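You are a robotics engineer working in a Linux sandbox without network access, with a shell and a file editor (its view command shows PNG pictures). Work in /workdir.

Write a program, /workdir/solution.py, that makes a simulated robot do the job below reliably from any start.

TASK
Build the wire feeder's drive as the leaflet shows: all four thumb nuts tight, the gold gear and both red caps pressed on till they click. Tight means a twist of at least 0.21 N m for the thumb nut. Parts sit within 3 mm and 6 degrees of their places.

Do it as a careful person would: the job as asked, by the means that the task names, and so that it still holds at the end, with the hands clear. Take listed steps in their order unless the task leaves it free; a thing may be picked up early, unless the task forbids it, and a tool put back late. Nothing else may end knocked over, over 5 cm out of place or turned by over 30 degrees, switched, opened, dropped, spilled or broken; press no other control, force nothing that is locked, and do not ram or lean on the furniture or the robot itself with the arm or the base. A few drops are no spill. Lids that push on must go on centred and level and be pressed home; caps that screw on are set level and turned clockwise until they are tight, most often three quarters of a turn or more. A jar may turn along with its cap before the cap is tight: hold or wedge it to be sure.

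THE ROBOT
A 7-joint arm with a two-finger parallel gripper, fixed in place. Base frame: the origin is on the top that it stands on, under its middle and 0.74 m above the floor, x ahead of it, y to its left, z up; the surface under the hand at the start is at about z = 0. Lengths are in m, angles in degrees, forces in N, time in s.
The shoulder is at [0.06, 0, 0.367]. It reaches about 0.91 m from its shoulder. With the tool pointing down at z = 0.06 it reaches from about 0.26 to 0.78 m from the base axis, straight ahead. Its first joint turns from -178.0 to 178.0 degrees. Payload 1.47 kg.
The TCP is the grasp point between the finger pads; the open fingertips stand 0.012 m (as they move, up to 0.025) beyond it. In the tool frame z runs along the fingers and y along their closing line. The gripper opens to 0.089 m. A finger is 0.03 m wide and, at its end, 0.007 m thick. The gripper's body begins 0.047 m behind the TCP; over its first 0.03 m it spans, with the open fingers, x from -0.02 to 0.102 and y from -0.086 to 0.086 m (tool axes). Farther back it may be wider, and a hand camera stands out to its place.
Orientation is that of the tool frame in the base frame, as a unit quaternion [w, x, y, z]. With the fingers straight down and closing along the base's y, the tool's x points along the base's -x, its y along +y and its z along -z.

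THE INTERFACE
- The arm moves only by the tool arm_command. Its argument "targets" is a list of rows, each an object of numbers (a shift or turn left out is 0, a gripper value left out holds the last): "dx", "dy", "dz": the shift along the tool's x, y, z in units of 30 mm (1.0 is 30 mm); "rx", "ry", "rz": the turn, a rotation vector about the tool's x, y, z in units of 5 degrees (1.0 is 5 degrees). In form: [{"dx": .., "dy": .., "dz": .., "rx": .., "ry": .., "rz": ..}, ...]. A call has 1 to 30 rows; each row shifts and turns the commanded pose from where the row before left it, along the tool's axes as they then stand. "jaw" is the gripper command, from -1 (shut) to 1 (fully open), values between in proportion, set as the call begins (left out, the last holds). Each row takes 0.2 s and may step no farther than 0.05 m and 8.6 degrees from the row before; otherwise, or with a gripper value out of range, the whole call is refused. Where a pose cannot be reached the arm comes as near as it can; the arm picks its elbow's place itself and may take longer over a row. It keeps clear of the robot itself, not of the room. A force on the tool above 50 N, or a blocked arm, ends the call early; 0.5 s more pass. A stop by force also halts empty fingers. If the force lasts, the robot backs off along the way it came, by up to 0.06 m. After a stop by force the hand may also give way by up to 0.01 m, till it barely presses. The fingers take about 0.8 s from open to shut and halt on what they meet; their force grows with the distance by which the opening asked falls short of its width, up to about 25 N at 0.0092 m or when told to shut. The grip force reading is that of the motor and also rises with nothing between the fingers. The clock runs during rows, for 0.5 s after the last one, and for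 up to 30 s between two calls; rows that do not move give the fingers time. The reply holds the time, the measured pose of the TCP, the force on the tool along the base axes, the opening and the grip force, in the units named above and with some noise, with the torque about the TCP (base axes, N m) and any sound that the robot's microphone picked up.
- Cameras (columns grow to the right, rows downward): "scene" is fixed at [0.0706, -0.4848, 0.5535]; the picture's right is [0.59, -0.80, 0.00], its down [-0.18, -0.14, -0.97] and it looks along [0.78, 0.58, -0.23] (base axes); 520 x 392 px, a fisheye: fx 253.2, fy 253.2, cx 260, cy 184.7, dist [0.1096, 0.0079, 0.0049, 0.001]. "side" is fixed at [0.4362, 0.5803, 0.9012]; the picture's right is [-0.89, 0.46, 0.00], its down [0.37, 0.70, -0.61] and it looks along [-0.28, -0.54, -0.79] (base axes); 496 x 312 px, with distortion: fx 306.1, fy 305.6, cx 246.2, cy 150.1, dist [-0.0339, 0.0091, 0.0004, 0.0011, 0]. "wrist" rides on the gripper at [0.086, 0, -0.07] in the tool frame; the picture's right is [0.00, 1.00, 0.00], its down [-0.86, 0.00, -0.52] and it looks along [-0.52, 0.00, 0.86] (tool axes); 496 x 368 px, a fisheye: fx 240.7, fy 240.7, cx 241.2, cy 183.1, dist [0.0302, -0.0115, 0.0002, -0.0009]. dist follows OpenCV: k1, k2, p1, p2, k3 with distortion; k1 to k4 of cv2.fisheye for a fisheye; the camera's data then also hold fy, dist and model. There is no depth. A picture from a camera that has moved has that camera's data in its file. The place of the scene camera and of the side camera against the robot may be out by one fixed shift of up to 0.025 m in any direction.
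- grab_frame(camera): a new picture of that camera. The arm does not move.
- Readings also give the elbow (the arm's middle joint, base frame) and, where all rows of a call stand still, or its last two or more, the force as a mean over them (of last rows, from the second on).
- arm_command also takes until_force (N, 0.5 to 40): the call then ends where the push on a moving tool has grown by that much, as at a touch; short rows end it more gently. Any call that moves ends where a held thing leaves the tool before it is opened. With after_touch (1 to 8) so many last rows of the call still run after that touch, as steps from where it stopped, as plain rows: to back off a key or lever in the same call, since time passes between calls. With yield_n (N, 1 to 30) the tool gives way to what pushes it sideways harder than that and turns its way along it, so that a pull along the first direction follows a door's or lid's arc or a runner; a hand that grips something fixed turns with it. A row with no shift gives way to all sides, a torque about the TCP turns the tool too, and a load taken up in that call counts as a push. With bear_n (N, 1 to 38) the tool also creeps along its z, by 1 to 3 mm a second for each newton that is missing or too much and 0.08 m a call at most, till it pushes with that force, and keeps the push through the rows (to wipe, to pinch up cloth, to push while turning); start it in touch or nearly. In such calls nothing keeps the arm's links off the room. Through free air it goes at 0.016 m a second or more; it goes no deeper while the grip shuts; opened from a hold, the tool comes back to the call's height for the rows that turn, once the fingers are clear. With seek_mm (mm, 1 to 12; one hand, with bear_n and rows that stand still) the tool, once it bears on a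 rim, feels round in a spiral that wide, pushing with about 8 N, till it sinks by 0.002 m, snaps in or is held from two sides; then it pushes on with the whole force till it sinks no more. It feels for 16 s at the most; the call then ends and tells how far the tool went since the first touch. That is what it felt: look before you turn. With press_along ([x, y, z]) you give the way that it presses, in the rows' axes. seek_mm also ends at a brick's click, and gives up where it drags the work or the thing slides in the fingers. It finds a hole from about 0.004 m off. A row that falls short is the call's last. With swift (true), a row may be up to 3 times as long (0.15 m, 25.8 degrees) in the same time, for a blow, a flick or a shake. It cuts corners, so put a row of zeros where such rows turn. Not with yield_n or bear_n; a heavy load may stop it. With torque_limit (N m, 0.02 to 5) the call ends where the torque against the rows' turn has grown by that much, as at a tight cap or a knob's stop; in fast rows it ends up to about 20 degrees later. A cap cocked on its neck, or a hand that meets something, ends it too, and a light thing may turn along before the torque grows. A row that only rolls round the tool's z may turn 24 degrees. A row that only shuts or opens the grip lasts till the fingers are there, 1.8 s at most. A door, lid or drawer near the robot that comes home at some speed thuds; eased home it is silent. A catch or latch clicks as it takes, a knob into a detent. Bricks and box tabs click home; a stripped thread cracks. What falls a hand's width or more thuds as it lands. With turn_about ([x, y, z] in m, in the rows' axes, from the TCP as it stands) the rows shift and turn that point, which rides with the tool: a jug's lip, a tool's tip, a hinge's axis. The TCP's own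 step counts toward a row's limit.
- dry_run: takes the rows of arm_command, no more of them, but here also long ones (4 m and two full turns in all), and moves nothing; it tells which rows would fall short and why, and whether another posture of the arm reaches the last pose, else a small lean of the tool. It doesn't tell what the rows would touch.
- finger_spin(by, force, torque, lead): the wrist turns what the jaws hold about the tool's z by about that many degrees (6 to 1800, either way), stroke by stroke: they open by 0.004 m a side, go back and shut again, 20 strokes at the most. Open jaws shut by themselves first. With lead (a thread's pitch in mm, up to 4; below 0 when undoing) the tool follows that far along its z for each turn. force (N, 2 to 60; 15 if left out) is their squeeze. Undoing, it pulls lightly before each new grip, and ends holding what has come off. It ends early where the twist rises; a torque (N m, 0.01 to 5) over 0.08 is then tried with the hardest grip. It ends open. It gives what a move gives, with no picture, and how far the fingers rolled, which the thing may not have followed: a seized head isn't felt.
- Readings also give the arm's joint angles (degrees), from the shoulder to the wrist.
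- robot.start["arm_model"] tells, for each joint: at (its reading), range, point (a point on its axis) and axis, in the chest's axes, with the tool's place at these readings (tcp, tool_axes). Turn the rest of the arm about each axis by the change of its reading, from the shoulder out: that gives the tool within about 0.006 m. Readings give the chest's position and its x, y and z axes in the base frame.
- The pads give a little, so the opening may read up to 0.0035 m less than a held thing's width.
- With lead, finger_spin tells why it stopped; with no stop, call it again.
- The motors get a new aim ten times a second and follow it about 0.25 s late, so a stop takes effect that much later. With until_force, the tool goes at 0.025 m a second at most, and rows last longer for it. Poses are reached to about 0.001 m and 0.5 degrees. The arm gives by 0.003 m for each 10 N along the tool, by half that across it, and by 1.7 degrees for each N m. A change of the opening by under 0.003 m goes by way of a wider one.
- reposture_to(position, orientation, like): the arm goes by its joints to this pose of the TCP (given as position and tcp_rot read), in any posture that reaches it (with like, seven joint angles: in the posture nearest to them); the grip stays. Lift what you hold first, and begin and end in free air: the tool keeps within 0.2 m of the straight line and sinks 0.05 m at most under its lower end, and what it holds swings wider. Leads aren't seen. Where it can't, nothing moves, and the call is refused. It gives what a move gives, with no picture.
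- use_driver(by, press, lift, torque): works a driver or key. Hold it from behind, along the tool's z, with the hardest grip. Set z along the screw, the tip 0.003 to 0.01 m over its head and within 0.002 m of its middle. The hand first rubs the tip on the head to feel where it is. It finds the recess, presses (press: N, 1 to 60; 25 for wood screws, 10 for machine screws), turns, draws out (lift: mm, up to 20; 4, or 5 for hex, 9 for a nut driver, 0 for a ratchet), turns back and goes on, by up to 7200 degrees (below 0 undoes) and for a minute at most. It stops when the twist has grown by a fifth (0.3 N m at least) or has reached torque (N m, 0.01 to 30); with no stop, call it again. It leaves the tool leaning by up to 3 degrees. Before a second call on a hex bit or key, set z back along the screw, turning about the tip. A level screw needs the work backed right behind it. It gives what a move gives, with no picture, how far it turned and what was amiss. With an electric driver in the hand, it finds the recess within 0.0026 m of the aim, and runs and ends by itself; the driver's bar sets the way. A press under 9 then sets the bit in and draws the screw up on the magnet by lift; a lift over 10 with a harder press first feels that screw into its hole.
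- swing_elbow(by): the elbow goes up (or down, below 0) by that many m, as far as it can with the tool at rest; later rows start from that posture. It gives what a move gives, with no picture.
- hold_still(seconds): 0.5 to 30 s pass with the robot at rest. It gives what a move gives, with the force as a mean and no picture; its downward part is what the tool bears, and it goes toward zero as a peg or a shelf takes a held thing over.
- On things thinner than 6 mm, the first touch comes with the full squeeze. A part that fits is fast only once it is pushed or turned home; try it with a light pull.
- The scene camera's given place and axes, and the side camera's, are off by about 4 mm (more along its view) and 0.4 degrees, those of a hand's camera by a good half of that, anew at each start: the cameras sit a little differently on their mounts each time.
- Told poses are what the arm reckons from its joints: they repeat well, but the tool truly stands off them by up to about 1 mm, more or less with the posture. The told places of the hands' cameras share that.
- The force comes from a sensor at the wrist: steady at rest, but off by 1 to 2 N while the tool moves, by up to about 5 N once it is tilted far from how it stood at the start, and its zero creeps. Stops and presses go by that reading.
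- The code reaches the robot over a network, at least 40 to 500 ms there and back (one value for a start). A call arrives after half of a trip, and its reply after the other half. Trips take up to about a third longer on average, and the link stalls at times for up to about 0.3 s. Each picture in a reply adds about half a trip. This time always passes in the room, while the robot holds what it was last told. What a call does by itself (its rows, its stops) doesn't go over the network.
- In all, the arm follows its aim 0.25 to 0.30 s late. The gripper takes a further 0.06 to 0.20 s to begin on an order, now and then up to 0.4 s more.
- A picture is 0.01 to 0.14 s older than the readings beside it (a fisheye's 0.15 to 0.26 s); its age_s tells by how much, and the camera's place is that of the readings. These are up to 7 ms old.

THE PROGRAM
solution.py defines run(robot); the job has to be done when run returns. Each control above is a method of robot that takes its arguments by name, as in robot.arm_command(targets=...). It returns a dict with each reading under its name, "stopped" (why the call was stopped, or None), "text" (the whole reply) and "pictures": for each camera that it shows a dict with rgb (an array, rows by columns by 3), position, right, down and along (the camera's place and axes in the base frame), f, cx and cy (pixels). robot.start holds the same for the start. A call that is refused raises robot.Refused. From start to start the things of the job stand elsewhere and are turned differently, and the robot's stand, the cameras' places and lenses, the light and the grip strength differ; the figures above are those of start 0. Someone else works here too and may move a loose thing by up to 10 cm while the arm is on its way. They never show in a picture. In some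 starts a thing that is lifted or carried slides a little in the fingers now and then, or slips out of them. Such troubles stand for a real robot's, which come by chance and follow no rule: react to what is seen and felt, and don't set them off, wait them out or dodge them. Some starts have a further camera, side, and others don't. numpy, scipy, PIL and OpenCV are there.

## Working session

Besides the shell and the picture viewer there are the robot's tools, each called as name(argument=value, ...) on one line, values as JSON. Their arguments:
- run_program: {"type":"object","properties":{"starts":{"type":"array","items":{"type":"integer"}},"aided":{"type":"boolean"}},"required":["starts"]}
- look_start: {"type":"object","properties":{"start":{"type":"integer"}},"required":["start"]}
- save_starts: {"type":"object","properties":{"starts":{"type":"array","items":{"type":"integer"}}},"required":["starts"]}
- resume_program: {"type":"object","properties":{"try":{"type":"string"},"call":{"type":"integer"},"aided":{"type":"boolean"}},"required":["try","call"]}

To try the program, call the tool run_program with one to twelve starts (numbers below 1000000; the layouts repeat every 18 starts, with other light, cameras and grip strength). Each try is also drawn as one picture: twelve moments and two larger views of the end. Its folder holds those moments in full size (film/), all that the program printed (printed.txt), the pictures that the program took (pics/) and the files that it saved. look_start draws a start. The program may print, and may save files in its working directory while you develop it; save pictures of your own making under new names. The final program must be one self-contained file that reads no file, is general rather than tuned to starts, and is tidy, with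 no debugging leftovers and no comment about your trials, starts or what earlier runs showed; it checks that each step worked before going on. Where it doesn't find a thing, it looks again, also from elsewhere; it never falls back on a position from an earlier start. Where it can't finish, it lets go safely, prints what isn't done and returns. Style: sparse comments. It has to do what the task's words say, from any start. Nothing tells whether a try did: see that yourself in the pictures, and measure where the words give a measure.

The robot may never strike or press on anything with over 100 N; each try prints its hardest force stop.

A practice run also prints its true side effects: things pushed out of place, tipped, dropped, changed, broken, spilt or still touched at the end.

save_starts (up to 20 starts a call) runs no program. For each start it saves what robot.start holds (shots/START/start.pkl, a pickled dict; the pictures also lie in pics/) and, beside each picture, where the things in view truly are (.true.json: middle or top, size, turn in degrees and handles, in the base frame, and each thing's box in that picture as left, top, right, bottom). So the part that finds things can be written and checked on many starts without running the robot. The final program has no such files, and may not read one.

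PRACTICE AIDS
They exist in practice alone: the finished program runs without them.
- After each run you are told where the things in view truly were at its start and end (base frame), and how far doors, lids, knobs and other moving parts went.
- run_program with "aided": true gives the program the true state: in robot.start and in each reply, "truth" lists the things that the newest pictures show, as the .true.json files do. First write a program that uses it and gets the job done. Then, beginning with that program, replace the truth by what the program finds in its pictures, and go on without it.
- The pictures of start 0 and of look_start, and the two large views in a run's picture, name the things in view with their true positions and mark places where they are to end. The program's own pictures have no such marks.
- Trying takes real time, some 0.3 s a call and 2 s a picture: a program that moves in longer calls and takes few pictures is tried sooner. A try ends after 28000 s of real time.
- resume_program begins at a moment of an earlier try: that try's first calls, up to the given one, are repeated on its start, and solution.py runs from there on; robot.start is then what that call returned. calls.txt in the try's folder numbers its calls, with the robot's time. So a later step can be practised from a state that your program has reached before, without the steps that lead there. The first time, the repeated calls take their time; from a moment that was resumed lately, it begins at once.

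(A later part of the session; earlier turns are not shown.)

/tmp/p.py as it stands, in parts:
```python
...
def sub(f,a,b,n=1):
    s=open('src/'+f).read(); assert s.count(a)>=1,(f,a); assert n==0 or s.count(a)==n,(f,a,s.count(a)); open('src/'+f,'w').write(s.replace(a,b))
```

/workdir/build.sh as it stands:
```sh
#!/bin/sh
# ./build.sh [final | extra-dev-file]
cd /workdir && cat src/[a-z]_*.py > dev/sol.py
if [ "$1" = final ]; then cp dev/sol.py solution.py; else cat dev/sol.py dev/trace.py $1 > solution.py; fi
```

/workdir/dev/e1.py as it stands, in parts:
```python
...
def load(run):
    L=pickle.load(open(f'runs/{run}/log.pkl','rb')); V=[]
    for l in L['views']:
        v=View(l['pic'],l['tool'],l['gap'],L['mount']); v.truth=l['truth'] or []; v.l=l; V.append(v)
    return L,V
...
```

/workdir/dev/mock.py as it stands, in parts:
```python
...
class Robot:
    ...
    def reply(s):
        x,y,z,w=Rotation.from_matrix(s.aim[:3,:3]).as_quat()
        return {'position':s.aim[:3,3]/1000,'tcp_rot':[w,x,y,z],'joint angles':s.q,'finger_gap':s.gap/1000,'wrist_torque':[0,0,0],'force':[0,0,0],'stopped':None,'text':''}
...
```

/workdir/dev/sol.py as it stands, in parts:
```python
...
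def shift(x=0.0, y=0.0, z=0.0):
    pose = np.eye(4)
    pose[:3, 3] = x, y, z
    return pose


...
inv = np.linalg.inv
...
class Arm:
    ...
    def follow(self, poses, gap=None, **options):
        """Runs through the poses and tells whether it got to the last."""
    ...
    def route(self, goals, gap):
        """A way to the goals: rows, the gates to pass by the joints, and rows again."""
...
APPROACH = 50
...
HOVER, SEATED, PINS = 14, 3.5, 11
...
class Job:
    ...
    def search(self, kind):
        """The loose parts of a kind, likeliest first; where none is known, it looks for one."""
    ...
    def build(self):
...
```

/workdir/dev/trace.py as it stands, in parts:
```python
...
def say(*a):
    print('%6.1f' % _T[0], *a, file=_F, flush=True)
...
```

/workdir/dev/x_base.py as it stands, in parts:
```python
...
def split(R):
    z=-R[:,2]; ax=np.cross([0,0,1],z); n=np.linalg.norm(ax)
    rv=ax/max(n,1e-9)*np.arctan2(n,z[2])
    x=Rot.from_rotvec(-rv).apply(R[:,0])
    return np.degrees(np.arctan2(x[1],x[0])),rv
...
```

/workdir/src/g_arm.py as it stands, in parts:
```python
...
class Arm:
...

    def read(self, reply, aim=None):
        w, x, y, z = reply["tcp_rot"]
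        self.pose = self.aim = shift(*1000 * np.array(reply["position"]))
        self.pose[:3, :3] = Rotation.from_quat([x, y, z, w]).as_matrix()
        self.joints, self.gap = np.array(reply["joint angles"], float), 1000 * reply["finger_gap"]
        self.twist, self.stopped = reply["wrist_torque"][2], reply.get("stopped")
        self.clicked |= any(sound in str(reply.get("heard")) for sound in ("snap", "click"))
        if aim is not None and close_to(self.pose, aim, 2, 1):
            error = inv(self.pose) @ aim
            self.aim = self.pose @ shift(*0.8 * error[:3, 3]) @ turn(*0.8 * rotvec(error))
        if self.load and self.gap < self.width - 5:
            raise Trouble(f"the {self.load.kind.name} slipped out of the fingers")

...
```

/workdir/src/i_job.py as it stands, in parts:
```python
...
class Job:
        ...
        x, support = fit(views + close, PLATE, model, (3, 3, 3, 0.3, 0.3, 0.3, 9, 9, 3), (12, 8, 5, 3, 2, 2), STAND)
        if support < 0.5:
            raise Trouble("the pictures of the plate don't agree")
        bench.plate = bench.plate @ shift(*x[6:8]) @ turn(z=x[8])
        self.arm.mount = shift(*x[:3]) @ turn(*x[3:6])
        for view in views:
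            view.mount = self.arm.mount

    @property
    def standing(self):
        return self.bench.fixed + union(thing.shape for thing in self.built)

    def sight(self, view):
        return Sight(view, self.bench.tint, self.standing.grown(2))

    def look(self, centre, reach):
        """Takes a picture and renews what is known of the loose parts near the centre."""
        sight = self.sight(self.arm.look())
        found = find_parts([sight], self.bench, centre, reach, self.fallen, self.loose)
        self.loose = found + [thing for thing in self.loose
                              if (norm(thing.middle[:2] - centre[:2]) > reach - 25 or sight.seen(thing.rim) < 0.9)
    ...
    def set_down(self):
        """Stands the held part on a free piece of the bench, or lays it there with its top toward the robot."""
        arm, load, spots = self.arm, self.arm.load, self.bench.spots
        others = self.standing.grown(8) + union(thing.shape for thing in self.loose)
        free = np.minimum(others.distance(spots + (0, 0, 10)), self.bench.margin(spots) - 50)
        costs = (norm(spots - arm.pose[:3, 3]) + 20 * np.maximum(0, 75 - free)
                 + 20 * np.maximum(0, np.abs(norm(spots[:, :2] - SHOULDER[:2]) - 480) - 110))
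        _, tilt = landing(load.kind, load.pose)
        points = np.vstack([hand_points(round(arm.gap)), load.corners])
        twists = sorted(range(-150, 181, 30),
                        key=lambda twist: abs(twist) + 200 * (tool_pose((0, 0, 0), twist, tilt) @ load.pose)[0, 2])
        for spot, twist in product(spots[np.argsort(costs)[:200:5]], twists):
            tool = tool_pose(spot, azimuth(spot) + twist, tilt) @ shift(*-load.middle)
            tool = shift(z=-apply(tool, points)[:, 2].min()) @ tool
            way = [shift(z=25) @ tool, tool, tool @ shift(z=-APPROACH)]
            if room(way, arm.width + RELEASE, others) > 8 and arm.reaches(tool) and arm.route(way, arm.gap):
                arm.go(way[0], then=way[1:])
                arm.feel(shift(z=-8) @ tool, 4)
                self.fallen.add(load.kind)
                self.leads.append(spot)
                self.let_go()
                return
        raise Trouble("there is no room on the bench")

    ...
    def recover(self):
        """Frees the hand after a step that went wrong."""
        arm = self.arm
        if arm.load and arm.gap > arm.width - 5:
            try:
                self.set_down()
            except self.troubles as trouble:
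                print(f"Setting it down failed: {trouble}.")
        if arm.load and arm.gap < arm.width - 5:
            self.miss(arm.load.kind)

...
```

View /tmp/a.png

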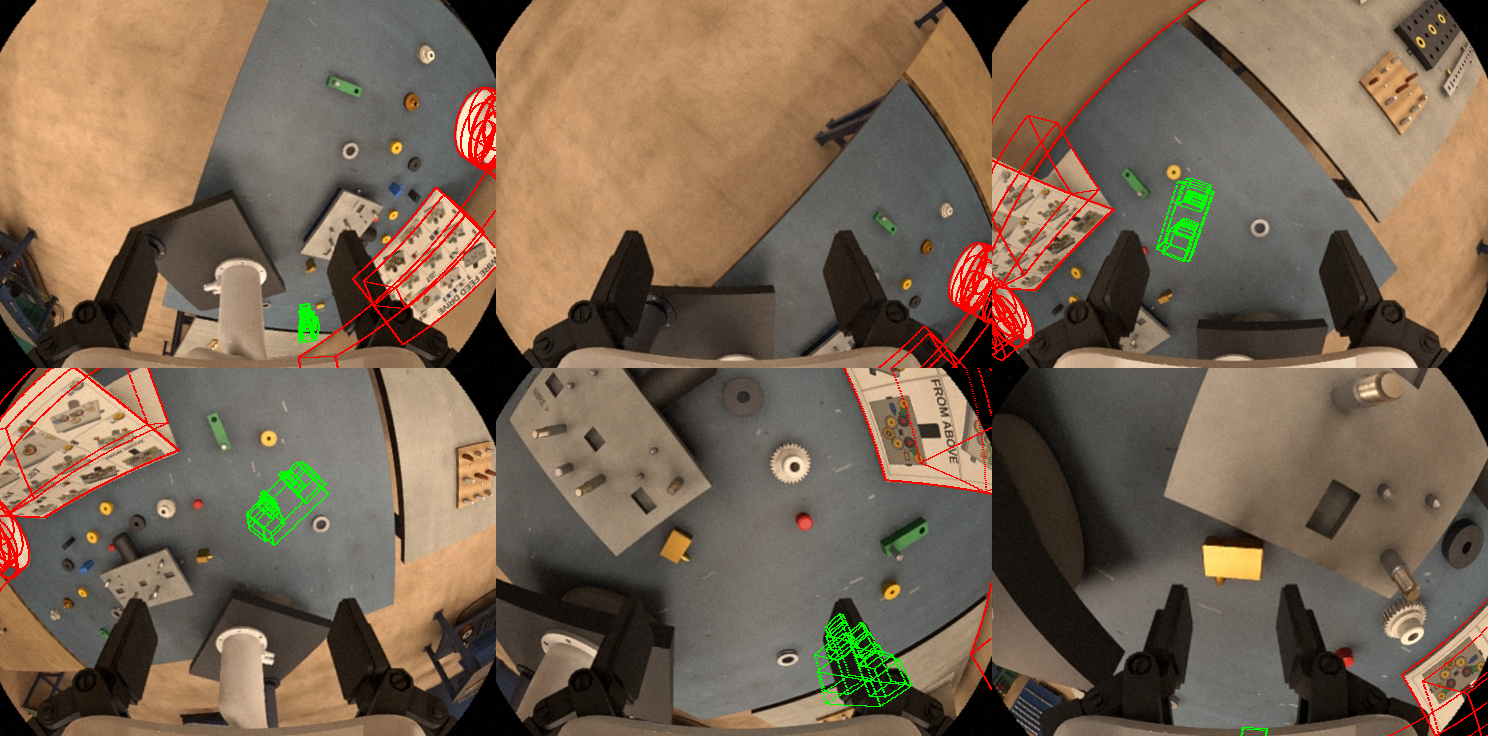

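```bash
cd /workdir; python3 - <<'E'
exec(open('/tmp/p.py').read())
sub('g_arm.py','''        self.twist, self.stopped = reply["wrist_torque"][2], reply.get("stopped")
''','''        self.twist, self.squeeze, self.stopped = reply["wrist_torque"][2], reply["gripper_force"], reply.get("stopped")
''')
sub('g_arm.py','''        if self.load and self.gap < self.width - 5:
''','''        if self.load and not self.holds:
''')
sub('g_arm.py','''    def read(self, reply, aim=None):''','''    @property
    def holds(self):
        return self.gap > self.width - 5 and self.squeeze > 3

    def read(self, reply, aim=None):''')
sub('i_job.py','if arm.load and arm.gap > arm.width - 5:','if arm.load and arm.holds:')
sub('i_job.py','if arm.load and arm.gap < arm.width - 5:','if arm.load and not arm.holds:')
sub('i_job.py','way = [shift(z=25) @ tool, tool,','way = [shift(z=APPROACH) @ tool, tool,')
E
./build.sh; wc -l dev/r?.py; cat dev/r4.py dev/r5.py | head -70; cat runs/03[0-5]_*/out.txt | grep -o "gap [0-9.]*/[0-9.]*" | awk -F'[ /]' '$2>10 && $3>3 {print int($3/3)*3}' | sort -n | uniq -c | tr '\n' ' '
```

```text
  22 dev/r1.py
  10 dev/r2.py
  15 dev/r3.py
  21 dev/r4.py
  18 dev/r5.py
  13 dev/rf.py
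  30 dev/rg.py
 129 total
from tl import *
import sol
def scores(sight, load):
    view, kind = sight.view, load.kind
    patch = Patch(sight, Grid(apply(view.tool, load.middle), 85, 1.0), kind.colour)
    def fitted(start, spread):
        def slid(x): return view.tool @ shift(x[0], 0, start + x[1]) @ load.pose
        x, support = fit([view], kind.shape, lambda x, _: inv(view.pose) @ slid(x), spread, (4, 2, 2))
        return np.sum(patch.rate(kind.shape, slid(x), 0)) + support, x[0], start + x[1], support
    slides = [fitted(start, (0.7, 2)) for start in (-6, 0, 4, 8, 12, 16)]
    return fitted(0, (2, 0.7)), max([s for s in slides if abs(s[2]) > 3])
for run in ('016_start2','016_start6','019_start19','019_start21'):
    L,V=loadrun(run); tint=bench_tint(V[:9]); print(run)
    for v in V:
        if v.l['load']:
            n,p=v.l['load']; k=NAME[n]; s=Sight(v,tint,Shape()); out=[]
            t=min((t for t in v.truth if NAME.get(t['name']) is k),key=lambda t:norm(1000*np.array(t['centre'])-v.tool[:3,3]),default=None)
            e=apply(inv(v.tool),1000*np.array(t['centre']))-apply(p,k.middle) if t else np.zeros(3)
            for d in (0,5,9):
                a,b=scores(s,Thing(k,shift(z=-d)@p)); out.append('%d: %+.2f x%+.1f z%+.1f | z%+.1f'%(d,b[0]-a[0],a[1],a[2],b[2]))
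            print('%-14s'%n,'%+.1f %+.1f'%(e[0],e[2]) if norm(e)<20 else '    -    ','   '.join(out))
from tl import *
ims=[]
for run in ('016_start2','016_start6','017_start20','017_start31','020_start59','020_start63','020_start69'):
    L,V=loadrun(run)
    for v in V:
        for t in v.truth:
            if t['name']=='middle guide' and t.get('tilt',0)<3:
                th=truething(t); c=th.middle; d=norm(c-v.eye)
                if d<180 and abs(c[2]-58)>3 and not v.hand.hides(v.eye,[c])[0]:
                    pose,_=fit_flat([v],MIDDLE.shape,th.pose,(3,2,2))
                    e=apply(inv(pose),v.eye); s=np.sign(e[0])
                    y,z=np.meshgrid(np.arange(-9,9.1,.25),np.arange(43,-4,-.25))
                    f=sample(v.rgb.astype(np.float32),v.project(apply(pose,np.dstack([10*s+0*y,y,z]))))
                    def dot(h): 
                        r=np.hypot(y,(z-h)*.6); return f[r<1.0].mean(0)-f[(r>2)&(r<3.2)].mean(0)
                    print(run,round(d),'face',f[(abs(y)<5)&(abs(z-20)<15)].mean(0).round(),'dot',dot(32).round(1),'other',dot(7.5).round(1),'noise',np.std([dot(h) for h in range(6,27,2)],0).round(1))
                    ims.append(np.uint8(np.clip((f-np.median(f))*6+110,0,255))[...,::-1])
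mont(ims,'pics/a.png',len(ims),1.5)
     21 6     295 9     745 12     624 15     468 18     858 21    1339 24    4566 27 
```

```bash
cd /workdir; cat > dev/stress.py <<'E'


def DEV(job):
    import builtins
    rng = np.random.default_rng(int(time.time() * 1000) % 2 ** 31)
    arm, state, log = job.arm, dict(armed=False, step=-1), []
    travel, line_up, lower = arm.travel, job.line_up, job.lower
    def drop(poses):
        state['armed'] = False; say('DROP', arm.load.kind.name, 'view', len(_VIEWS)); log.append('|%d' % len(job.built))
        load, arm.load = arm.load, None
        arm.follow(poses, arm.width + 8); arm.follow([arm.aim] * 3, 0); arm.load = load; arm.follow([arm.aim])
    def travel2(poses, gap=None):
        if arm.load and state['armed']:
            if state['rows'] < len(poses):
                k = state['rows']
                if k: travel(poses[:k], gap)
                drop(poses[k:k + 3]); poses = poses[k + 3:] or poses[-1:]
            state['rows'] -= len(poses)
        travel(poses, gap)
    def line_up2(seat):
        if state['step'] != len(job.built):
            state['step'] = len(job.built)
            goal = seat @ inv(arm.load.pose); r = arm.route([shift(z=arm.load.kind.travel + HOVER) @ goal, goal], arm.gap)
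            if r and rng.random() < 0.5:
                state.update(armed=True, rows=int(rng.random() * max(1, len(r[0]) + len(r[2]) - 3)))
        try: return line_up(seat)
        finally: state['armed'] = False
    arm.travel, job.line_up = travel2, line_up2
    def quiet(text, *a):
        if text.startswith(('Trying', 'Setting')):
            if 'slipped' not in text: log.append(' '.join(text.split()[-3:]))
        else: builtins.print(text[:60], *a)
    globals()['print'] = quiet
    job.build()
    globals()['print'] = builtins.print
    from itertools import groupby
    print(' '.join(k + ('x%d' % n if n > 1 else '') for k, n in ((k, len(list(g))) for k, g in groupby(log)))[:500])
E
python3 - <<'E'
import glob,re
import numpy as np
# how far from the plate did the natural slips happen
D=[]
for f in sorted(glob.glob('runs/03[0-5]_*/out.txt')):
    L=open(f).read().split('\n'); pl=None
    for i,l in enumerate(L):
        m=re.search(r' plate \[([^\]]*)\]',l)
        if m: pl=np.array(m.group(1).split(),float)
        if 'slipped out' in l:
            p=np.array(re.search(r'\[([-0-9. ]*)\] F',L[i-1]).group(1).split(),float) if '] F' in L[i-1] else None
            if p is not None: D.append((round(np.hypot(*(p-pl)[:2])),round(p[2])))
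print(len(D),sorted(D))
E
./build.sh dev/stress.py
```

```text
37 [(38, 128), (42, 125), (65, 136), (65, 151), (87, 136), (88, 203), (98, 157), (109, 135), (111, 134), (112, 137), (120, 189), (128, 156), (130, 157), (130, 254), (133, 158), (133, 183), (135, 148), (137, 135), (142, 136), (147, 171), (165, 136), (180, 115), (182, 203), (185, 62), (186, 86), (186, 130), (191, 138), (192, 119), (192, 134), (210, 256), (219, 92), (229, 105), (236, 253), (243, 128), (286, 64), (302, 208), (378, 67)]
```

run_program(starts=[186,187,188,189,190,191,192,193,194,195,196,197], aided=true)

```text
start 186: the program crashed; ended at 1 s after 1 calls; force stops 0; side effects: none; picture: runs/036_start186/film.png
truly, at the start (base frame, m): inlet guide middle [0.564, 0.089, 0.02], turned -48.0 degrees; middle guide middle [0.695, 0.291, 0.02], turned 140.0 degrees; outlet guide middle [0.149, -0.255, 0.02], turned 19.0 degrees; roll gear middle [0.508, 0.282, 0.014], turned -165.0 degrees; grooved roll middle [0.661, 0.349, 0.006], turned 107.0 degrees; pressure arm middle [0.732, 0.415, 0.019], turned -25.0 degrees; pressure roll middle [0.674, 0.143, 0.006], turned -21.0 degrees; roll gear middle [0.443, -0.017, 0.014], turned 2.0 degrees; grooved roll middle [0.553, 0.026, 0.006], turned 9.0 degrees; pressure arm middle [0.208, -0.074, 0.019], turned 16.0 degrees; pressure roll middle [0.347, -0.219, 0.006], turned -18.0 degrees; drive gear middle [0.575, 0.521, 0.012], turned -125.0 degrees; roll cap middle [0.358, 0.304, 0.008], turned 104.0 degrees; thumb nut middle [0.543, 0.232, 0.009], turned 146.0 degrees; thumb nut middle [0.614, 0.213, 0.009], turned -132.0 degrees; roll cap middle [0.224, -0.164, 0.008], turned -140.0 degrees
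truly, at the end (base frame, m): inlet guide middle [0.564, 0.089, 0.02], turned -48.0 degrees; middle guide middle [0.695, 0.291, 0.02], turned 140.0 degrees; outlet guide middle [0.149, -0.255, 0.02], turned 19.0 degrees; roll gear middle [0.508, 0.282, 0.014], turned -165.0 degrees; grooved roll middle [0.661, 0.349, 0.006], turned 107.0 degrees; pressure arm middle [0.732, 0.415, 0.019], turned -25.0 degrees; pressure roll middle [0.674, 0.143, 0.006], turned -21.0 degrees; roll gear middle [0.443, -0.017, 0.014], turned 2.0 degrees; grooved roll middle [0.553, 0.026, 0.006], turned 9.0 degrees; pressure arm middle [0.208, -0.074, 0.019], turned 16.0 degrees; pressure roll middle [0.347, -0.219, 0.006], turned -18.0 degrees; drive gear middle [0.575, 0.521, 0.012], turned -125.0 degrees; roll cap middle [0.358, 0.304, 0.008], turned 104.0 degrees; thumb nut middle [0.543, 0.232, 0.009], turned 146.0 degrees; thumb nut middle [0.614, 0.213, 0.009], turned -132.0 degrees; roll cap middle [0.224, -0.164, 0.008], turned -140.0 degrees
 attempt: self.survey(400 + 40 * attempt) or True, 3):
                                    ~~~~~~~~~~~^^^^^^^^^^^^^^^^^^^^
  File "solution.py", line 1242, in survey
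    arm.move(raised(arm.aim, 410), OPEN)
    ~~~~~~~~^^^^^^^^^^^^^^^^^^^^^^^^^^^^
  File "solution.py", line 993, in move
    self.travel(line(self.aim, goal), gap)
    ~~~~~~~~~~~^^^^^^^^^^^^^^^^^^^^^^^^^^^
  File "solution.py", line 1751, in travel2
    travel(poses, gap)
    ~~~~~~^^^^^^^^^^^^
  File "solution.py", line 988, in travel
    if not self.follow(poses, gap):
           ~~~~~~~~~~~^^^^^^^^^^^^
  File "solution.py", line 982, in follow
    self.read(self.robot.arm_command(targets=rows, **options), batch[-1])
              ~~~~~~~~~~~~~~~~~~~~~~^^^^^^^^^^^^^^^^^^^^^^^^^
  File "solution.py", line 1691, in call
    say('#%d' % s.n, name[:3], len(rows), 'rz%.0f' % (5 * sum(r['rz'] for r in rows)), a or '', (1000 * np.array(o['position'])), 'F', o['force'], 'Tz', o['wrist_torque'][2], 'gap %.1f/%s' % (1000 * o['finger_gap'], o['gripper_force']),
    ~~~^^^^^^^^^^^^^^^^^^^^^^^^^^^^^^^^^^^^^^^^^^^^^^^^^^^^^^^^^^^^^^^^^^^^^^^^^^^^^^^^^^^^^^^^^^^^^^^^^^^^^^^^^^^^^^^^^^^^^^^^^^^^^^^^^^^^^^^^^^^^^^^^^^^^^^^^^^^^^^^^^^^^^^^^^^^^^^^^^^^^^^^^^^^^^^^^^^^^^^^^^^^^^^^^^^^^^^^^^^^^^^^^^^^^^
        np.array(o['joint angles']).round().astype(int).tolist(), (o['stopped'] or '')[11:60], o.get('heard') or '', 'SHORT' if 'out of reach' in o['text'] else '')
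        ^^^^^^^^^^^^^^^^^^^^^^^^^^^^^^^^^^^^^^^^^^^^^^^^^^^^^^^^^^^^^^^^^^^^^^^^^^^^^^^^^^^^^^^^^^^^^^^^^^^^^^^^^^^^^^^^^^^^^^^^^^^^^^^^^^^^^^^^^^^^^^^^^^^^^^^^^^^^
  File "solution.py", line 1672, in say
    print('%6.1f' % _T[0], *a, file=_F, flush=True)
    ~~~~~^^^^^^^^^^^^^^^^^^^^^^^^^^^^^^^^^^^^^^^^^^
TypeError: DEV.<locals>.quiet() got an unexpected keyword argument 'file'

During handling of the above exception, another exception occurred:

Traceback (most recent call last):
  File "solution.py", line 1729, in run
    say(traceback.format_exc()); print(traceback.format_exc()[-600:])
    ~~~^^^^^^^^^^^^^^^^^^^^^^^^
  File "solution.py", line 1672, in say
    print('%6.1f' % _T[0], *a, file=_F, flush=True)
    ~~~~~^^^^^^^^^^^^^^^^^^^^^^^^^^^^^^^^^^^^^^^^^^
TypeError: DEV.<locals>.quiet() got an unexpected keyword argument 'file'

start 187: the program crashed; ended at 1 s after 1 calls; force stops 0; side effects: none; picture: runs/036_start187/film.png
truly, at the start (base frame, m): inlet guide middle [0.325, 0.399, 0.02], turned -41.0 degrees; middle guide middle [0.449, 0.284, 0.02], turned 10.0 degrees; outlet guide middle [0.297, -0.176, 0.02], turned -82.0 degrees; roll gear middle [0.179, 0.258, 0.014], turned 82.0 degrees; grooved roll middle [0.303, 0.519, 0.006], turned -92.0 degrees; pressure arm middle [0.416, 0.048, 0.019], turned -6.0 degrees; pressure roll middle [0.299, 0.329, 0.006], turned 153.0 degrees; roll gear middle [0.517, -0.28, 0.014], turned -74.0 degrees; grooved roll middle [0.38, -0.34, 0.006], turned -94.0 degrees; pressure arm middle [0.397, 0.13, 0.019], turned 115.0 degrees; pressure roll middle [0.314, -0.05, 0.006], turned 71.0 degrees; drive gear middle [0.31, 0.26, 0.012], turned -90.0 degrees; roll cap middle [0.071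, 0.405, 0.008], turned 41.0 degrees; thumb nut middle [0.231, 0.475, 0.009], turned 177.0 degrees; thumb nut middle [0.161, 0.359, 0.009], turned 143.0 degrees; roll cap middle [0.365, -0.288, 0.008], turned -27.0 degrees
truly, at the end (base frame, m): inlet guide middle [0.325, 0.399, 0.02], turned -41.0 degrees; middle guide middle [0.449, 0.284, 0.02], turned 10.0 degrees; outlet guide middle [0.297, -0.176, 0.02], turned -82.0 degrees; roll gear middle [0.179, 0.258, 0.014], turned 82.0 degrees; grooved roll middle [0.303, 0.519, 0.006], turned -92.0 degrees; pressure arm middle [0.416, 0.048, 0.019], turned -6.0 degrees; pressure roll middle [0.299, 0.329, 0.006], turned 153.0 degrees; roll gear middle [0.517, -0.28, 0.014], turned -74.0 degrees; grooved roll middle [0.38, -0.34, 0.006], turned -94.0 degrees; pressure arm middle [0.397, 0.13, 0.019], turned 115.0 degrees; pressure roll middle [0.314, -0.05, 0.006], turned 71.0 degrees; drive gear middle [0.31, 0.26, 0.012], turned -90.0 degrees; roll cap middle [0.071, 0.405, 0.008], turned 41.0 degrees; thumb nut middle [0.231, 0.475, 0.009], turned 177.0 degrees; thumb nut middle [0.161, 0.359, 0.009], turned 143.0 degrees; roll cap middle [0.365, -0.288, 0.008], turned -27.0 degrees
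 attempt: self.survey(400 + 40 * attempt) or True, 3):
                                    ~~~~~~~~~~~^^^^^^^^^^^^^^^^^^^^
  File "solution.py", line 1242, in survey
    arm.move(raised(arm.aim, 410), OPEN)
    ~~~~~~~~^^^^^^^^^^^^^^^^^^^^^^^^^^^^
  File "solution.py", line 993, in move
    self.travel(line(self.aim, goal), gap)
    ~~~~~~~~~~~^^^^^^^^^^^^^^^^^^^^^^^^^^^
  File "solution.py", line 1751, in travel2
    travel(poses, gap)
    ~~~~~~^^^^^^^^^^^^
  File "solution.py", line 988, in travel
    if not self.follow(poses, gap):
           ~~~~~~~~~~~^^^^^^^^^^^^
  File "solution.py", line 982, in follow
    self.read(self.robot.arm_command(targets=rows, **options), batch[-1])
              ~~~~~~~~~~~~~~~~~~~~~~^^^^^^^^^^^^^^^^^^^^^^^^^
  File "solution.py", line 1691, in call
    say('#%d' % s.n, name[:3], len(rows), 'rz%.0f' % (5 * sum(r['rz'] for r in rows)), a or '', (1000 * np.array(o['position'])), 'F', o['force'], 'Tz', o['wrist_torque'][2], 'gap %.1f/%s' % (1000 * o['finger_gap'], o['gripper_force']),
    ~~~^^^^^^^^^^^^^^^^^^^^^^^^^^^^^^^^^^^^^^^^^^^^^^^^^^^^^^^^^^^^^^^^^^^^^^^^^^^^^^^^^^^^^^^^^^^^^^^^^^^^^^^^^^^^^^^^^^^^^^^^^^^^^^^^^^^^^^^^^^^^^^^^^^^^^^^^^^^^^^^^^^^^^^^^^^^^^^^^^^^^^^^^^^^^^^^^^^^^^^^^^^^^^^^^^^^^^^^^^^^^^^^^^^^^^
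        np.array(o['joint angles']).round().astype(int).tolist(), (o['stopped'] or '')[11:60], o.get('heard') or '', 'SHORT' if 'out of reach' in o['text'] else '')
        ^^^^^^^^^^^^^^^^^^^^^^^^^^^^^^^^^^^^^^^^^^^^^^^^^^^^^^^^^^^^^^^^^^^^^^^^^^^^^^^^^^^^^^^^^^^^^^^^^^^^^^^^^^^^^^^^^^^^^^^^^^^^^^^^^^^^^^^^^^^^^^^^^^^^^^^^^^^^
  File "solution.py", line 1672, in say
    print('%6.1f' % _T[0], *a, file=_F, flush=True)
    ~~~~~^^^^^^^^^^^^^^^^^^^^^^^^^^^^^^^^^^^^^^^^^^
TypeError: DEV.<locals>.quiet() got an unexpected keyword argument 'file'

During handling of the above exception, another exception occurred:

Traceback (most recent call last):
  File "solution.py", line 1729, in run
    say(traceback.format_exc()); print(traceback.format_exc()[-600:])
    ~~~^^^^^^^^^^^^^^^^^^^^^^^^
  File "solution.py", line 1672, in say
    print('%6.1f' % _T[0], *a, file=_F, flush=True)
    ~~~~~^^^^^^^^^^^^^^^^^^^^^^^^^^^^^^^^^^^^^^^^^^
TypeError: DEV.<locals>.quiet() got an unexpected keyword argument 'file'

start 188: the program crashed; ended at 1 s after 1 calls; force stops 0; side effects: none; picture: runs/036_start188/film.png
truly, at the start (base frame, m): inlet guide middle [0.487, -0.083, 0.02], turned -38.0 degrees; middle guide middle [0.404, -0.083, 0.02], turned -25.0 degrees; outlet guide middle [0.01, -0.427, 0.02], turned -143.0 degrees; roll gear middle [0.514, 0.179, 0.014], turned 134.0 degrees; grooved roll middle [0.416, 0.235, 0.006], turned 15.0 degrees; pressure arm middle [0.398, 0.019, 0.019], turned 82.0 degrees; pressure roll middle [0.386, 0.123, 0.006], turned 33.0 degrees; roll gear middle [0.155, -0.254, 0.014], turned -163.0 degrees; grooved roll middle [0.158, -0.49, 0.006], turned -171.0 degrees; pressure arm middle [0.16, -0.173, 0.019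], turned -51.0 degrees; pressure roll middle [0.289, -0.222, 0.006], turned 10.0 degrees; drive gear middle [0.418, -0.16, 0.012], turned 165.0 degrees; roll cap middle [0.195, 0.164, 0.008], turned 97.0 degrees; thumb nut middle [0.474, 0.115, 0.009], turned -85.0 degrees; thumb nut middle [0.533, 0.08, 0.009], turned -2.0 degrees; roll cap middle [0.272, -0.339, 0.008], turned 160.0 degrees
truly, at the end (base frame, m): inlet guide middle [0.487, -0.083, 0.02], turned -38.0 degrees; middle guide middle [0.404, -0.083, 0.02], turned -25.0 degrees; outlet guide middle [0.01, -0.427, 0.02], turned -143.0 degrees; roll gear middle [0.514, 0.179, 0.014], turned 134.0 degrees; grooved roll middle [0.416, 0.235, 0.006], turned 15.0 degrees; pressure arm middle [0.398, 0.019, 0.019], turned 82.0 degrees; pressure roll middle [0.386, 0.123, 0.006], turned 33.0 degrees; roll gear middle [0.155, -0.254, 0.014], turned -163.0 degrees; grooved roll middle [0.158, -0.49, 0.006], turned -171.0 degrees; pressure arm middle [0.16, -0.173, 0.019], turned -51.0 degrees; pressure roll middle [0.289, -0.222, 0.006], turned 10.0 degrees; drive gear middle [0.418, -0.16, 0.012], turned 165.0 degrees; roll cap middle [0.195, 0.164, 0.008], turned 97.0 degrees; thumb nut middle [0.474, 0.115, 0.009], turned -85.0 degrees; thumb nut middle [0.533, 0.08, 0.009], turned -2.0 degrees; roll cap middle [0.272, -0.339, 0.008], turned 160.0 degrees
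 attempt: self.survey(400 + 40 * attempt) or True, 3):
                                    ~~~~~~~~~~~^^^^^^^^^^^^^^^^^^^^
  File "solution.py", line 1242, in survey
    arm.move(raised(arm.aim, 410), OPEN)
    ~~~~~~~~^^^^^^^^^^^^^^^^^^^^^^^^^^^^
  File "solution.py", line 993, in move
    self.travel(line(self.aim, goal), gap)
    ~~~~~~~~~~~^^^^^^^^^^^^^^^^^^^^^^^^^^^
  File "solution.py", line 1751, in travel2
    travel(poses, gap)
    ~~~~~~^^^^^^^^^^^^
  File "solution.py", line 988, in travel
    if not self.follow(poses, gap):
           ~~~~~~~~~~~^^^^^^^^^^^^
  File "solution.py", line 982, in follow
    self.read(self.robot.arm_command(targets=rows, **options), batch[-1])
              ~~~~~~~~~~~~~~~~~~~~~~^^^^^^^^^^^^^^^^^^^^^^^^^
  File "solution.py", line 1691, in call
    say('#%d' % s.n, name[:3], len(rows), 'rz%.0f' % (5 * sum(r['rz'] for r in rows)), a or '', (1000 * np.array(o['position'])), 'F', o['force'], 'Tz', o['wrist_torque'][2], 'gap %.1f/%s' % (1000 * o['finger_gap'], o['gripper_force']),
    ~~~^^^^^^^^^^^^^^^^^^^^^^^^^^^^^^^^^^^^^^^^^^^^^^^^^^^^^^^^^^^^^^^^^^^^^^^^^^^^^^^^^^^^^^^^^^^^^^^^^^^^^^^^^^^^^^^^^^^^^^^^^^^^^^^^^^^^^^^^^^^^^^^^^^^^^^^^^^^^^^^^^^^^^^^^^^^^^^^^^^^^^^^^^^^^^^^^^^^^^^^^^^^^^^^^^^^^^^^^^^^^^^^^^^^^^
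        np.array(o['joint angles']).round().astype(int).tolist(), (o['stopped'] or '')[11:60], o.get('heard') or '', 'SHORT' if 'out of reach' in o['text'] else '')
        ^^^^^^^^^^^^^^^^^^^^^^^^^^^^^^^^^^^^^^^^^^^^^^^^^^^^^^^^^^^^^^^^^^^^^^^^^^^^^^^^^^^^^^^^^^^^^^^^^^^^^^^^^^^^^^^^^^^^^^^^^^^^^^^^^^^^^^^^^^^^^^^^^^^^^^^^^^^^
  File "solution.py", line 1672, in say
    print('%6.1f' % _T[0], *a, file=_F, flush=True)
    ~~~~~^^^^^^^^^^^^^^^^^^^^^^^^^^^^^^^^^^^^^^^^^^
TypeError: DEV.<locals>.quiet() got an unexpected keyword argument 'file'

During handling of the above exception, another exception occurred:

Traceback (most recent call last):
  File "solution.py", line 1729, in run
    say(traceback.format_exc()); print(traceback.format_exc()[-600:])
    ~~~^^^^^^^^^^^^^^^^^^^^^^^^
  File "solution.py", line 1672, in say
    print('%6.1f' % _T[0], *a, file=_F, flush=True)
    ~~~~~^^^^^^^^^^^^^^^^^^^^^^^^^^^^^^^^^^^^^^^^^^
TypeError: DEV.<locals>.quiet() got an unexpected keyword argument 'file'

start 189: the program crashed; ended at 1 s after 1 calls; force stops 0; side effects: none; picture: runs/036_start189/film.png
truly, at the start (base frame, m): inlet guide middle [0.37, 0.004, 0.02], turned -50.0 degrees; middle guide middle [0.334, -0.029, 0.02], turned -117.0 degrees; outlet guide middle [0.104, -0.587, 0.02], turned 145.0 degrees; roll gear middle [0.442, -0.079, 0.014], turned -68.0 degrees; grooved roll middle [0.563, 0.18, 0.006], turned 41.0 degrees; pressure arm middle [0.262, 0.144, 0.019], turned -16.0 degrees; pressure roll middle [0.376, -0.236, 0.006], turned -145.0 degrees; roll gear middle [0.016, -0.429, 0.014], turned -50.0 degrees; grooved roll middle [0.079, -0.284, 0.006], turned 50.0 degrees; pressure arm middle [0.103, -0.371, 0.019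], turned 43.0 degrees; pressure roll middle [0.322, -0.285, 0.006], turned -146.0 degrees; drive gear middle [0.503, 0.085, 0.012], turned 124.0 degrees; roll cap middle [0.358, -0.168, 0.008], turned 97.0 degrees; thumb nut middle [0.558, 0.059, 0.009], turned -46.0 degrees; thumb nut middle [0.387, 0.066, 0.009], turned -73.0 degrees; thumb nut middle [0.206, -0.389, 0.009], turned 84.0 degrees
truly, at the end (base frame, m): inlet guide middle [0.37, 0.004, 0.02], turned -50.0 degrees; middle guide middle [0.334, -0.029, 0.02], turned -117.0 degrees; outlet guide middle [0.104, -0.587, 0.02], turned 145.0 degrees; roll gear middle [0.442, -0.079, 0.014], turned -68.0 degrees; grooved roll middle [0.563, 0.18, 0.006], turned 41.0 degrees; pressure arm middle [0.262, 0.144, 0.019], turned -16.0 degrees; pressure roll middle [0.376, -0.236, 0.006], turned -145.0 degrees; roll gear middle [0.016, -0.429, 0.014], turned -50.0 degrees; grooved roll middle [0.079, -0.284, 0.006], turned 50.0 degrees; pressure arm middle [0.103, -0.371, 0.019], turned 43.0 degrees; pressure roll middle [0.322, -0.285, 0.006], turned -146.0 degrees; drive gear middle [0.503, 0.085, 0.012], turned 124.0 degrees; roll cap middle [0.358, -0.168, 0.008], turned 97.0 degrees; thumb nut middle [0.558, 0.059, 0.009], turned -46.0 degrees; thumb nut middle [0.387, 0.066, 0.009], turned -73.0 degrees; roll cap middle [-0.128, -0.492, 0.008], turned -122.0 degrees
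 attempt: self.survey(400 + 40 * attempt) or True, 3):
                                    ~~~~~~~~~~~^^^^^^^^^^^^^^^^^^^^
  File "solution.py", line 1242, in survey
    arm.move(raised(arm.aim, 410), OPEN)
    ~~~~~~~~^^^^^^^^^^^^^^^^^^^^^^^^^^^^
  File "solution.py", line 993, in move
    self.travel(line(self.aim, goal), gap)
    ~~~~~~~~~~~^^^^^^^^^^^^^^^^^^^^^^^^^^^
  File "solution.py", line 1751, in travel2
    travel(poses, gap)
    ~~~~~~^^^^^^^^^^^^
  File "solution.py", line 988, in travel
    if not self.follow(poses, gap):
           ~~~~~~~~~~~^^^^^^^^^^^^
  File "solution.py", line 982, in follow
    self.read(self.robot.arm_command(targets=rows, **options), batch[-1])
              ~~~~~~~~~~~~~~~~~~~~~~^^^^^^^^^^^^^^^^^^^^^^^^^
  File "solution.py", line 1691, in call
    say('#%d' % s.n, name[:3], len(rows), 'rz%.0f' % (5 * sum(r['rz'] for r in rows)), a or '', (1000 * np.array(o['position'])), 'F', o['force'], 'Tz', o['wrist_torque'][2], 'gap %.1f/%s' % (1000 * o['finger_gap'], o['gripper_force']),
    ~~~^^^^^^^^^^^^^^^^^^^^^^^^^^^^^^^^^^^^^^^^^^^^^^^^^^^^^^^^^^^^^^^^^^^^^^^^^^^^^^^^^^^^^^^^^^^^^^^^^^^^^^^^^^^^^^^^^^^^^^^^^^^^^^^^^^^^^^^^^^^^^^^^^^^^^^^^^^^^^^^^^^^^^^^^^^^^^^^^^^^^^^^^^^^^^^^^^^^^^^^^^^^^^^^^^^^^^^^^^^^^^^^^^^^^^
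        np.array(o['joint angles']).round().astype(int).tolist(), (o['stopped'] or '')[11:60], o.get('heard') or '', 'SHORT' if 'out of reach' in o['text'] else '')
        ^^^^^^^^^^^^^^^^^^^^^^^^^^^^^^^^^^^^^^^^^^^^^^^^^^^^^^^^^^^^^^^^^^^^^^^^^^^^^^^^^^^^^^^^^^^^^^^^^^^^^^^^^^^^^^^^^^^^^^^^^^^^^^^^^^^^^^^^^^^^^^^^^^^^^^^^^^^^
  File "solution.py", line 1672, in say
    print('%6.1f' % _T[0], *a, file=_F, flush=True)
    ~~~~~^^^^^^^^^^^^^^^^^^^^^^^^^^^^^^^^^^^^^^^^^^
TypeError: DEV.<locals>.quiet() got an unexpected keyword argument 'file'

During handling of the above exception, another exception occurred:

Traceback (most recent call last):
  File "solution.py", line 1729, in run
    say(traceback.format_exc()); print(traceback.format_exc()[-600:])
    ~~~^^^^^^^^^^^^^^^^^^^^^^^^
  File "solution.py", line 1672, in say
    print('%6.1f' % _T[0], *a, file=_F, flush=True)
    ~~~~~^^^^^^^^^^^^^^^^^^^^^^^^^^^^^^^^^^^^^^^^^^
TypeError: DEV.<locals>.quiet() got an unexpected keyword argument 'file'

start 190: the program crashed; ended at 1 s after 1 calls; force stops 0; side effects: none; picture: runs/036_start190/film.png
truly, at the start (base frame, m): inlet guide middle [0.588, 0.108, 0.02], turned -12.0 degrees; middle guide middle [0.525, 0.112, 0.02], turned 103.0 degrees; outlet guide middle [0.014, -0.208, 0.02], turned 38.0 degrees; roll gear middle [0.504, 0.049, 0.014], turned -3.0 degrees; grooved roll middle [0.602, 0.196, 0.006], turned 66.0 degrees; pressure arm middle [0.473, -0.066, 0.019], turned 154.0 degrees; pressure roll middle [0.173, 0.093, 0.006], turned 125.0 degrees; roll gear middle [0.29, -0.292, 0.014], turned -87.0 degrees; grooved roll middle [0.063, -0.448, 0.006], turned 107.0 degrees; pressure arm middle [0.128, -0.152, 0.019],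 turned -135.0 degrees; pressure roll middle [0.355, -0.193, 0.006], turned 166.0 degrees; drive gear middle [0.508, 0.244, 0.012], turned 44.0 degrees; roll cap middle [0.453, 0.3, 0.008], turned 24.0 degrees; thumb nut middle [0.414, 0.093, 0.009], turned 145.0 degrees; thumb nut middle [0.393, 0.141, 0.009], turned -59.0 degrees; roll cap middle [0.188, -0.386, 0.008], turned 167.0 degrees
truly, at the end (base frame, m): inlet guide middle [0.588, 0.108, 0.02], turned -12.0 degrees; middle guide middle [0.525, 0.112, 0.02], turned 103.0 degrees; outlet guide middle [0.014, -0.208, 0.02], turned 38.0 degrees; roll gear middle [0.504, 0.049, 0.014], turned -3.0 degrees; grooved roll middle [0.602, 0.196, 0.006], turned 66.0 degrees; pressure arm middle [0.473, -0.066, 0.019], turned 154.0 degrees; pressure roll middle [0.173, 0.093, 0.006], turned 125.0 degrees; roll gear middle [0.29, -0.292, 0.014], turned -87.0 degrees; grooved roll middle [0.063, -0.448, 0.006], turned 107.0 degrees; pressure arm middle [0.128, -0.152, 0.019], turned -135.0 degrees; pressure roll middle [0.355, -0.193, 0.006], turned 166.0 degrees; drive gear middle [0.508, 0.244, 0.012], turned 44.0 degrees; roll cap middle [0.453, 0.3, 0.008], turned 24.0 degrees; thumb nut middle [0.414, 0.093, 0.009], turned 145.0 degrees; thumb nut middle [0.393, 0.141, 0.009], turned -59.0 degrees; roll cap middle [0.188, -0.386, 0.008], turned 167.0 degrees
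 attempt: self.survey(400 + 40 * attempt) or True, 3):
                                    ~~~~~~~~~~~^^^^^^^^^^^^^^^^^^^^
  File "solution.py", line 1242, in survey
    arm.move(raised(arm.aim, 410), OPEN)
    ~~~~~~~~^^^^^^^^^^^^^^^^^^^^^^^^^^^^
  File "solution.py", line 993, in move
    self.travel(line(self.aim, goal), gap)
    ~~~~~~~~~~~^^^^^^^^^^^^^^^^^^^^^^^^^^^
  File "solution.py", line 1751, in travel2
    travel(poses, gap)
    ~~~~~~^^^^^^^^^^^^
  File "solution.py", line 988, in travel
    if not self.follow(poses, gap):
           ~~~~~~~~~~~^^^^^^^^^^^^
  File "solution.py", line 982, in follow
    self.read(self.robot.arm_command(targets=rows, **options), batch[-1])
              ~~~~~~~~~~~~~~~~~~~~~~^^^^^^^^^^^^^^^^^^^^^^^^^
  File "solution.py", line 1691, in call
    say('#%d' % s.n, name[:3], len(rows), 'rz%.0f' % (5 * sum(r['rz'] for r in rows)), a or '', (1000 * np.array(o['position'])), 'F', o['force'], 'Tz', o['wrist_torque'][2], 'gap %.1f/%s' % (1000 * o['finger_gap'], o['gripper_force']),
    ~~~^^^^^^^^^^^^^^^^^^^^^^^^^^^^^^^^^^^^^^^^^^^^^^^^^^^^^^^^^^^^^^^^^^^^^^^^^^^^^^^^^^^^^^^^^^^^^^^^^^^^^^^^^^^^^^^^^^^^^^^^^^^^^^^^^^^^^^^^^^^^^^^^^^^^^^^^^^^^^^^^^^^^^^^^^^^^^^^^^^^^^^^^^^^^^^^^^^^^^^^^^^^^^^^^^^^^^^^^^^^^^^^^^^^^^
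        np.array(o['joint angles']).round().astype(int).tolist(), (o['stopped'] or '')[11:60], o.get('heard') or '', 'SHORT' if 'out of reach' in o['text'] else '')
        ^^^^^^^^^^^^^^^^^^^^^^^^^^^^^^^^^^^^^^^^^^^^^^^^^^^^^^^^^^^^^^^^^^^^^^^^^^^^^^^^^^^^^^^^^^^^^^^^^^^^^^^^^^^^^^^^^^^^^^^^^^^^^^^^^^^^^^^^^^^^^^^^^^^^^^^^^^^^
  File "solution.py", line 1672, in say
    print('%6.1f' % _T[0], *a, file=_F, flush=True)
    ~~~~~^^^^^^^^^^^^^^^^^^^^^^^^^^^^^^^^^^^^^^^^^^
TypeError: DEV.<locals>.quiet() got an unexpected keyword argument 'file'

During handling of the above exception, another exception occurred:

Traceback (most recent call last):
  File "solution.py", line 1729, in run
    say(traceback.format_exc()); print(traceback.format_exc()[-600:])
    ~~~^^^^^^^^^^^^^^^^^^^^^^^^
  File "solution.py", line 1672, in say
    print('%6.1f' % _T[0], *a, file=_F, flush=True)
    ~~~~~^^^^^^^^^^^^^^^^^^^^^^^^^^^^^^^^^^^^^^^^^^
TypeError: DEV.<locals>.quiet() got an unexpected keyword argument 'file'

start 191: the program crashed; ended at 1 s after 1 calls; force stops 0; side effects: none; picture: runs/036_start191/film.png
truly, at the start (base frame, m): inlet guide middle [0.221, 0.405, 0.02], turned 94.0 degrees; middle guide middle [0.221, 0.452, 0.02], turned 91.0 degrees; outlet guide middle [0.424, 0.241, 0.02], turned 44.0 degrees; roll gear middle [0.262, 0.535, 0.014], turned -3.0 degrees; grooved roll middle [0.137, 0.554, 0.006], turned 162.0 degrees; pressure arm middle [0.126, 0.26, 0.019], turned -76.0 degrees; pressure roll middle [0.481, 0.456, 0.006], turned -124.0 degrees; roll gear middle [0.449, -0.229, 0.014], turned -107.0 degrees; grooved roll middle [0.195, -0.115, 0.006], turned 43.0 degrees; pressure arm middle [0.33, 0.003, 0.019], turned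 59.0 degrees; pressure roll middle [0.421, 0.006, 0.006], turned -87.0 degrees; drive gear middle [0.35, 0.356, 0.012], turned -134.0 degrees; roll cap middle [0.157, 0.396, 0.008], turned 79.0 degrees; thumb nut middle [0.029, 0.362, 0.009], turned 149.0 degrees; thumb nut middle [0.352, 0.282, 0.009], turned 171.0 degrees; roll cap middle [0.379, -0.148, 0.008], turned 111.0 degrees
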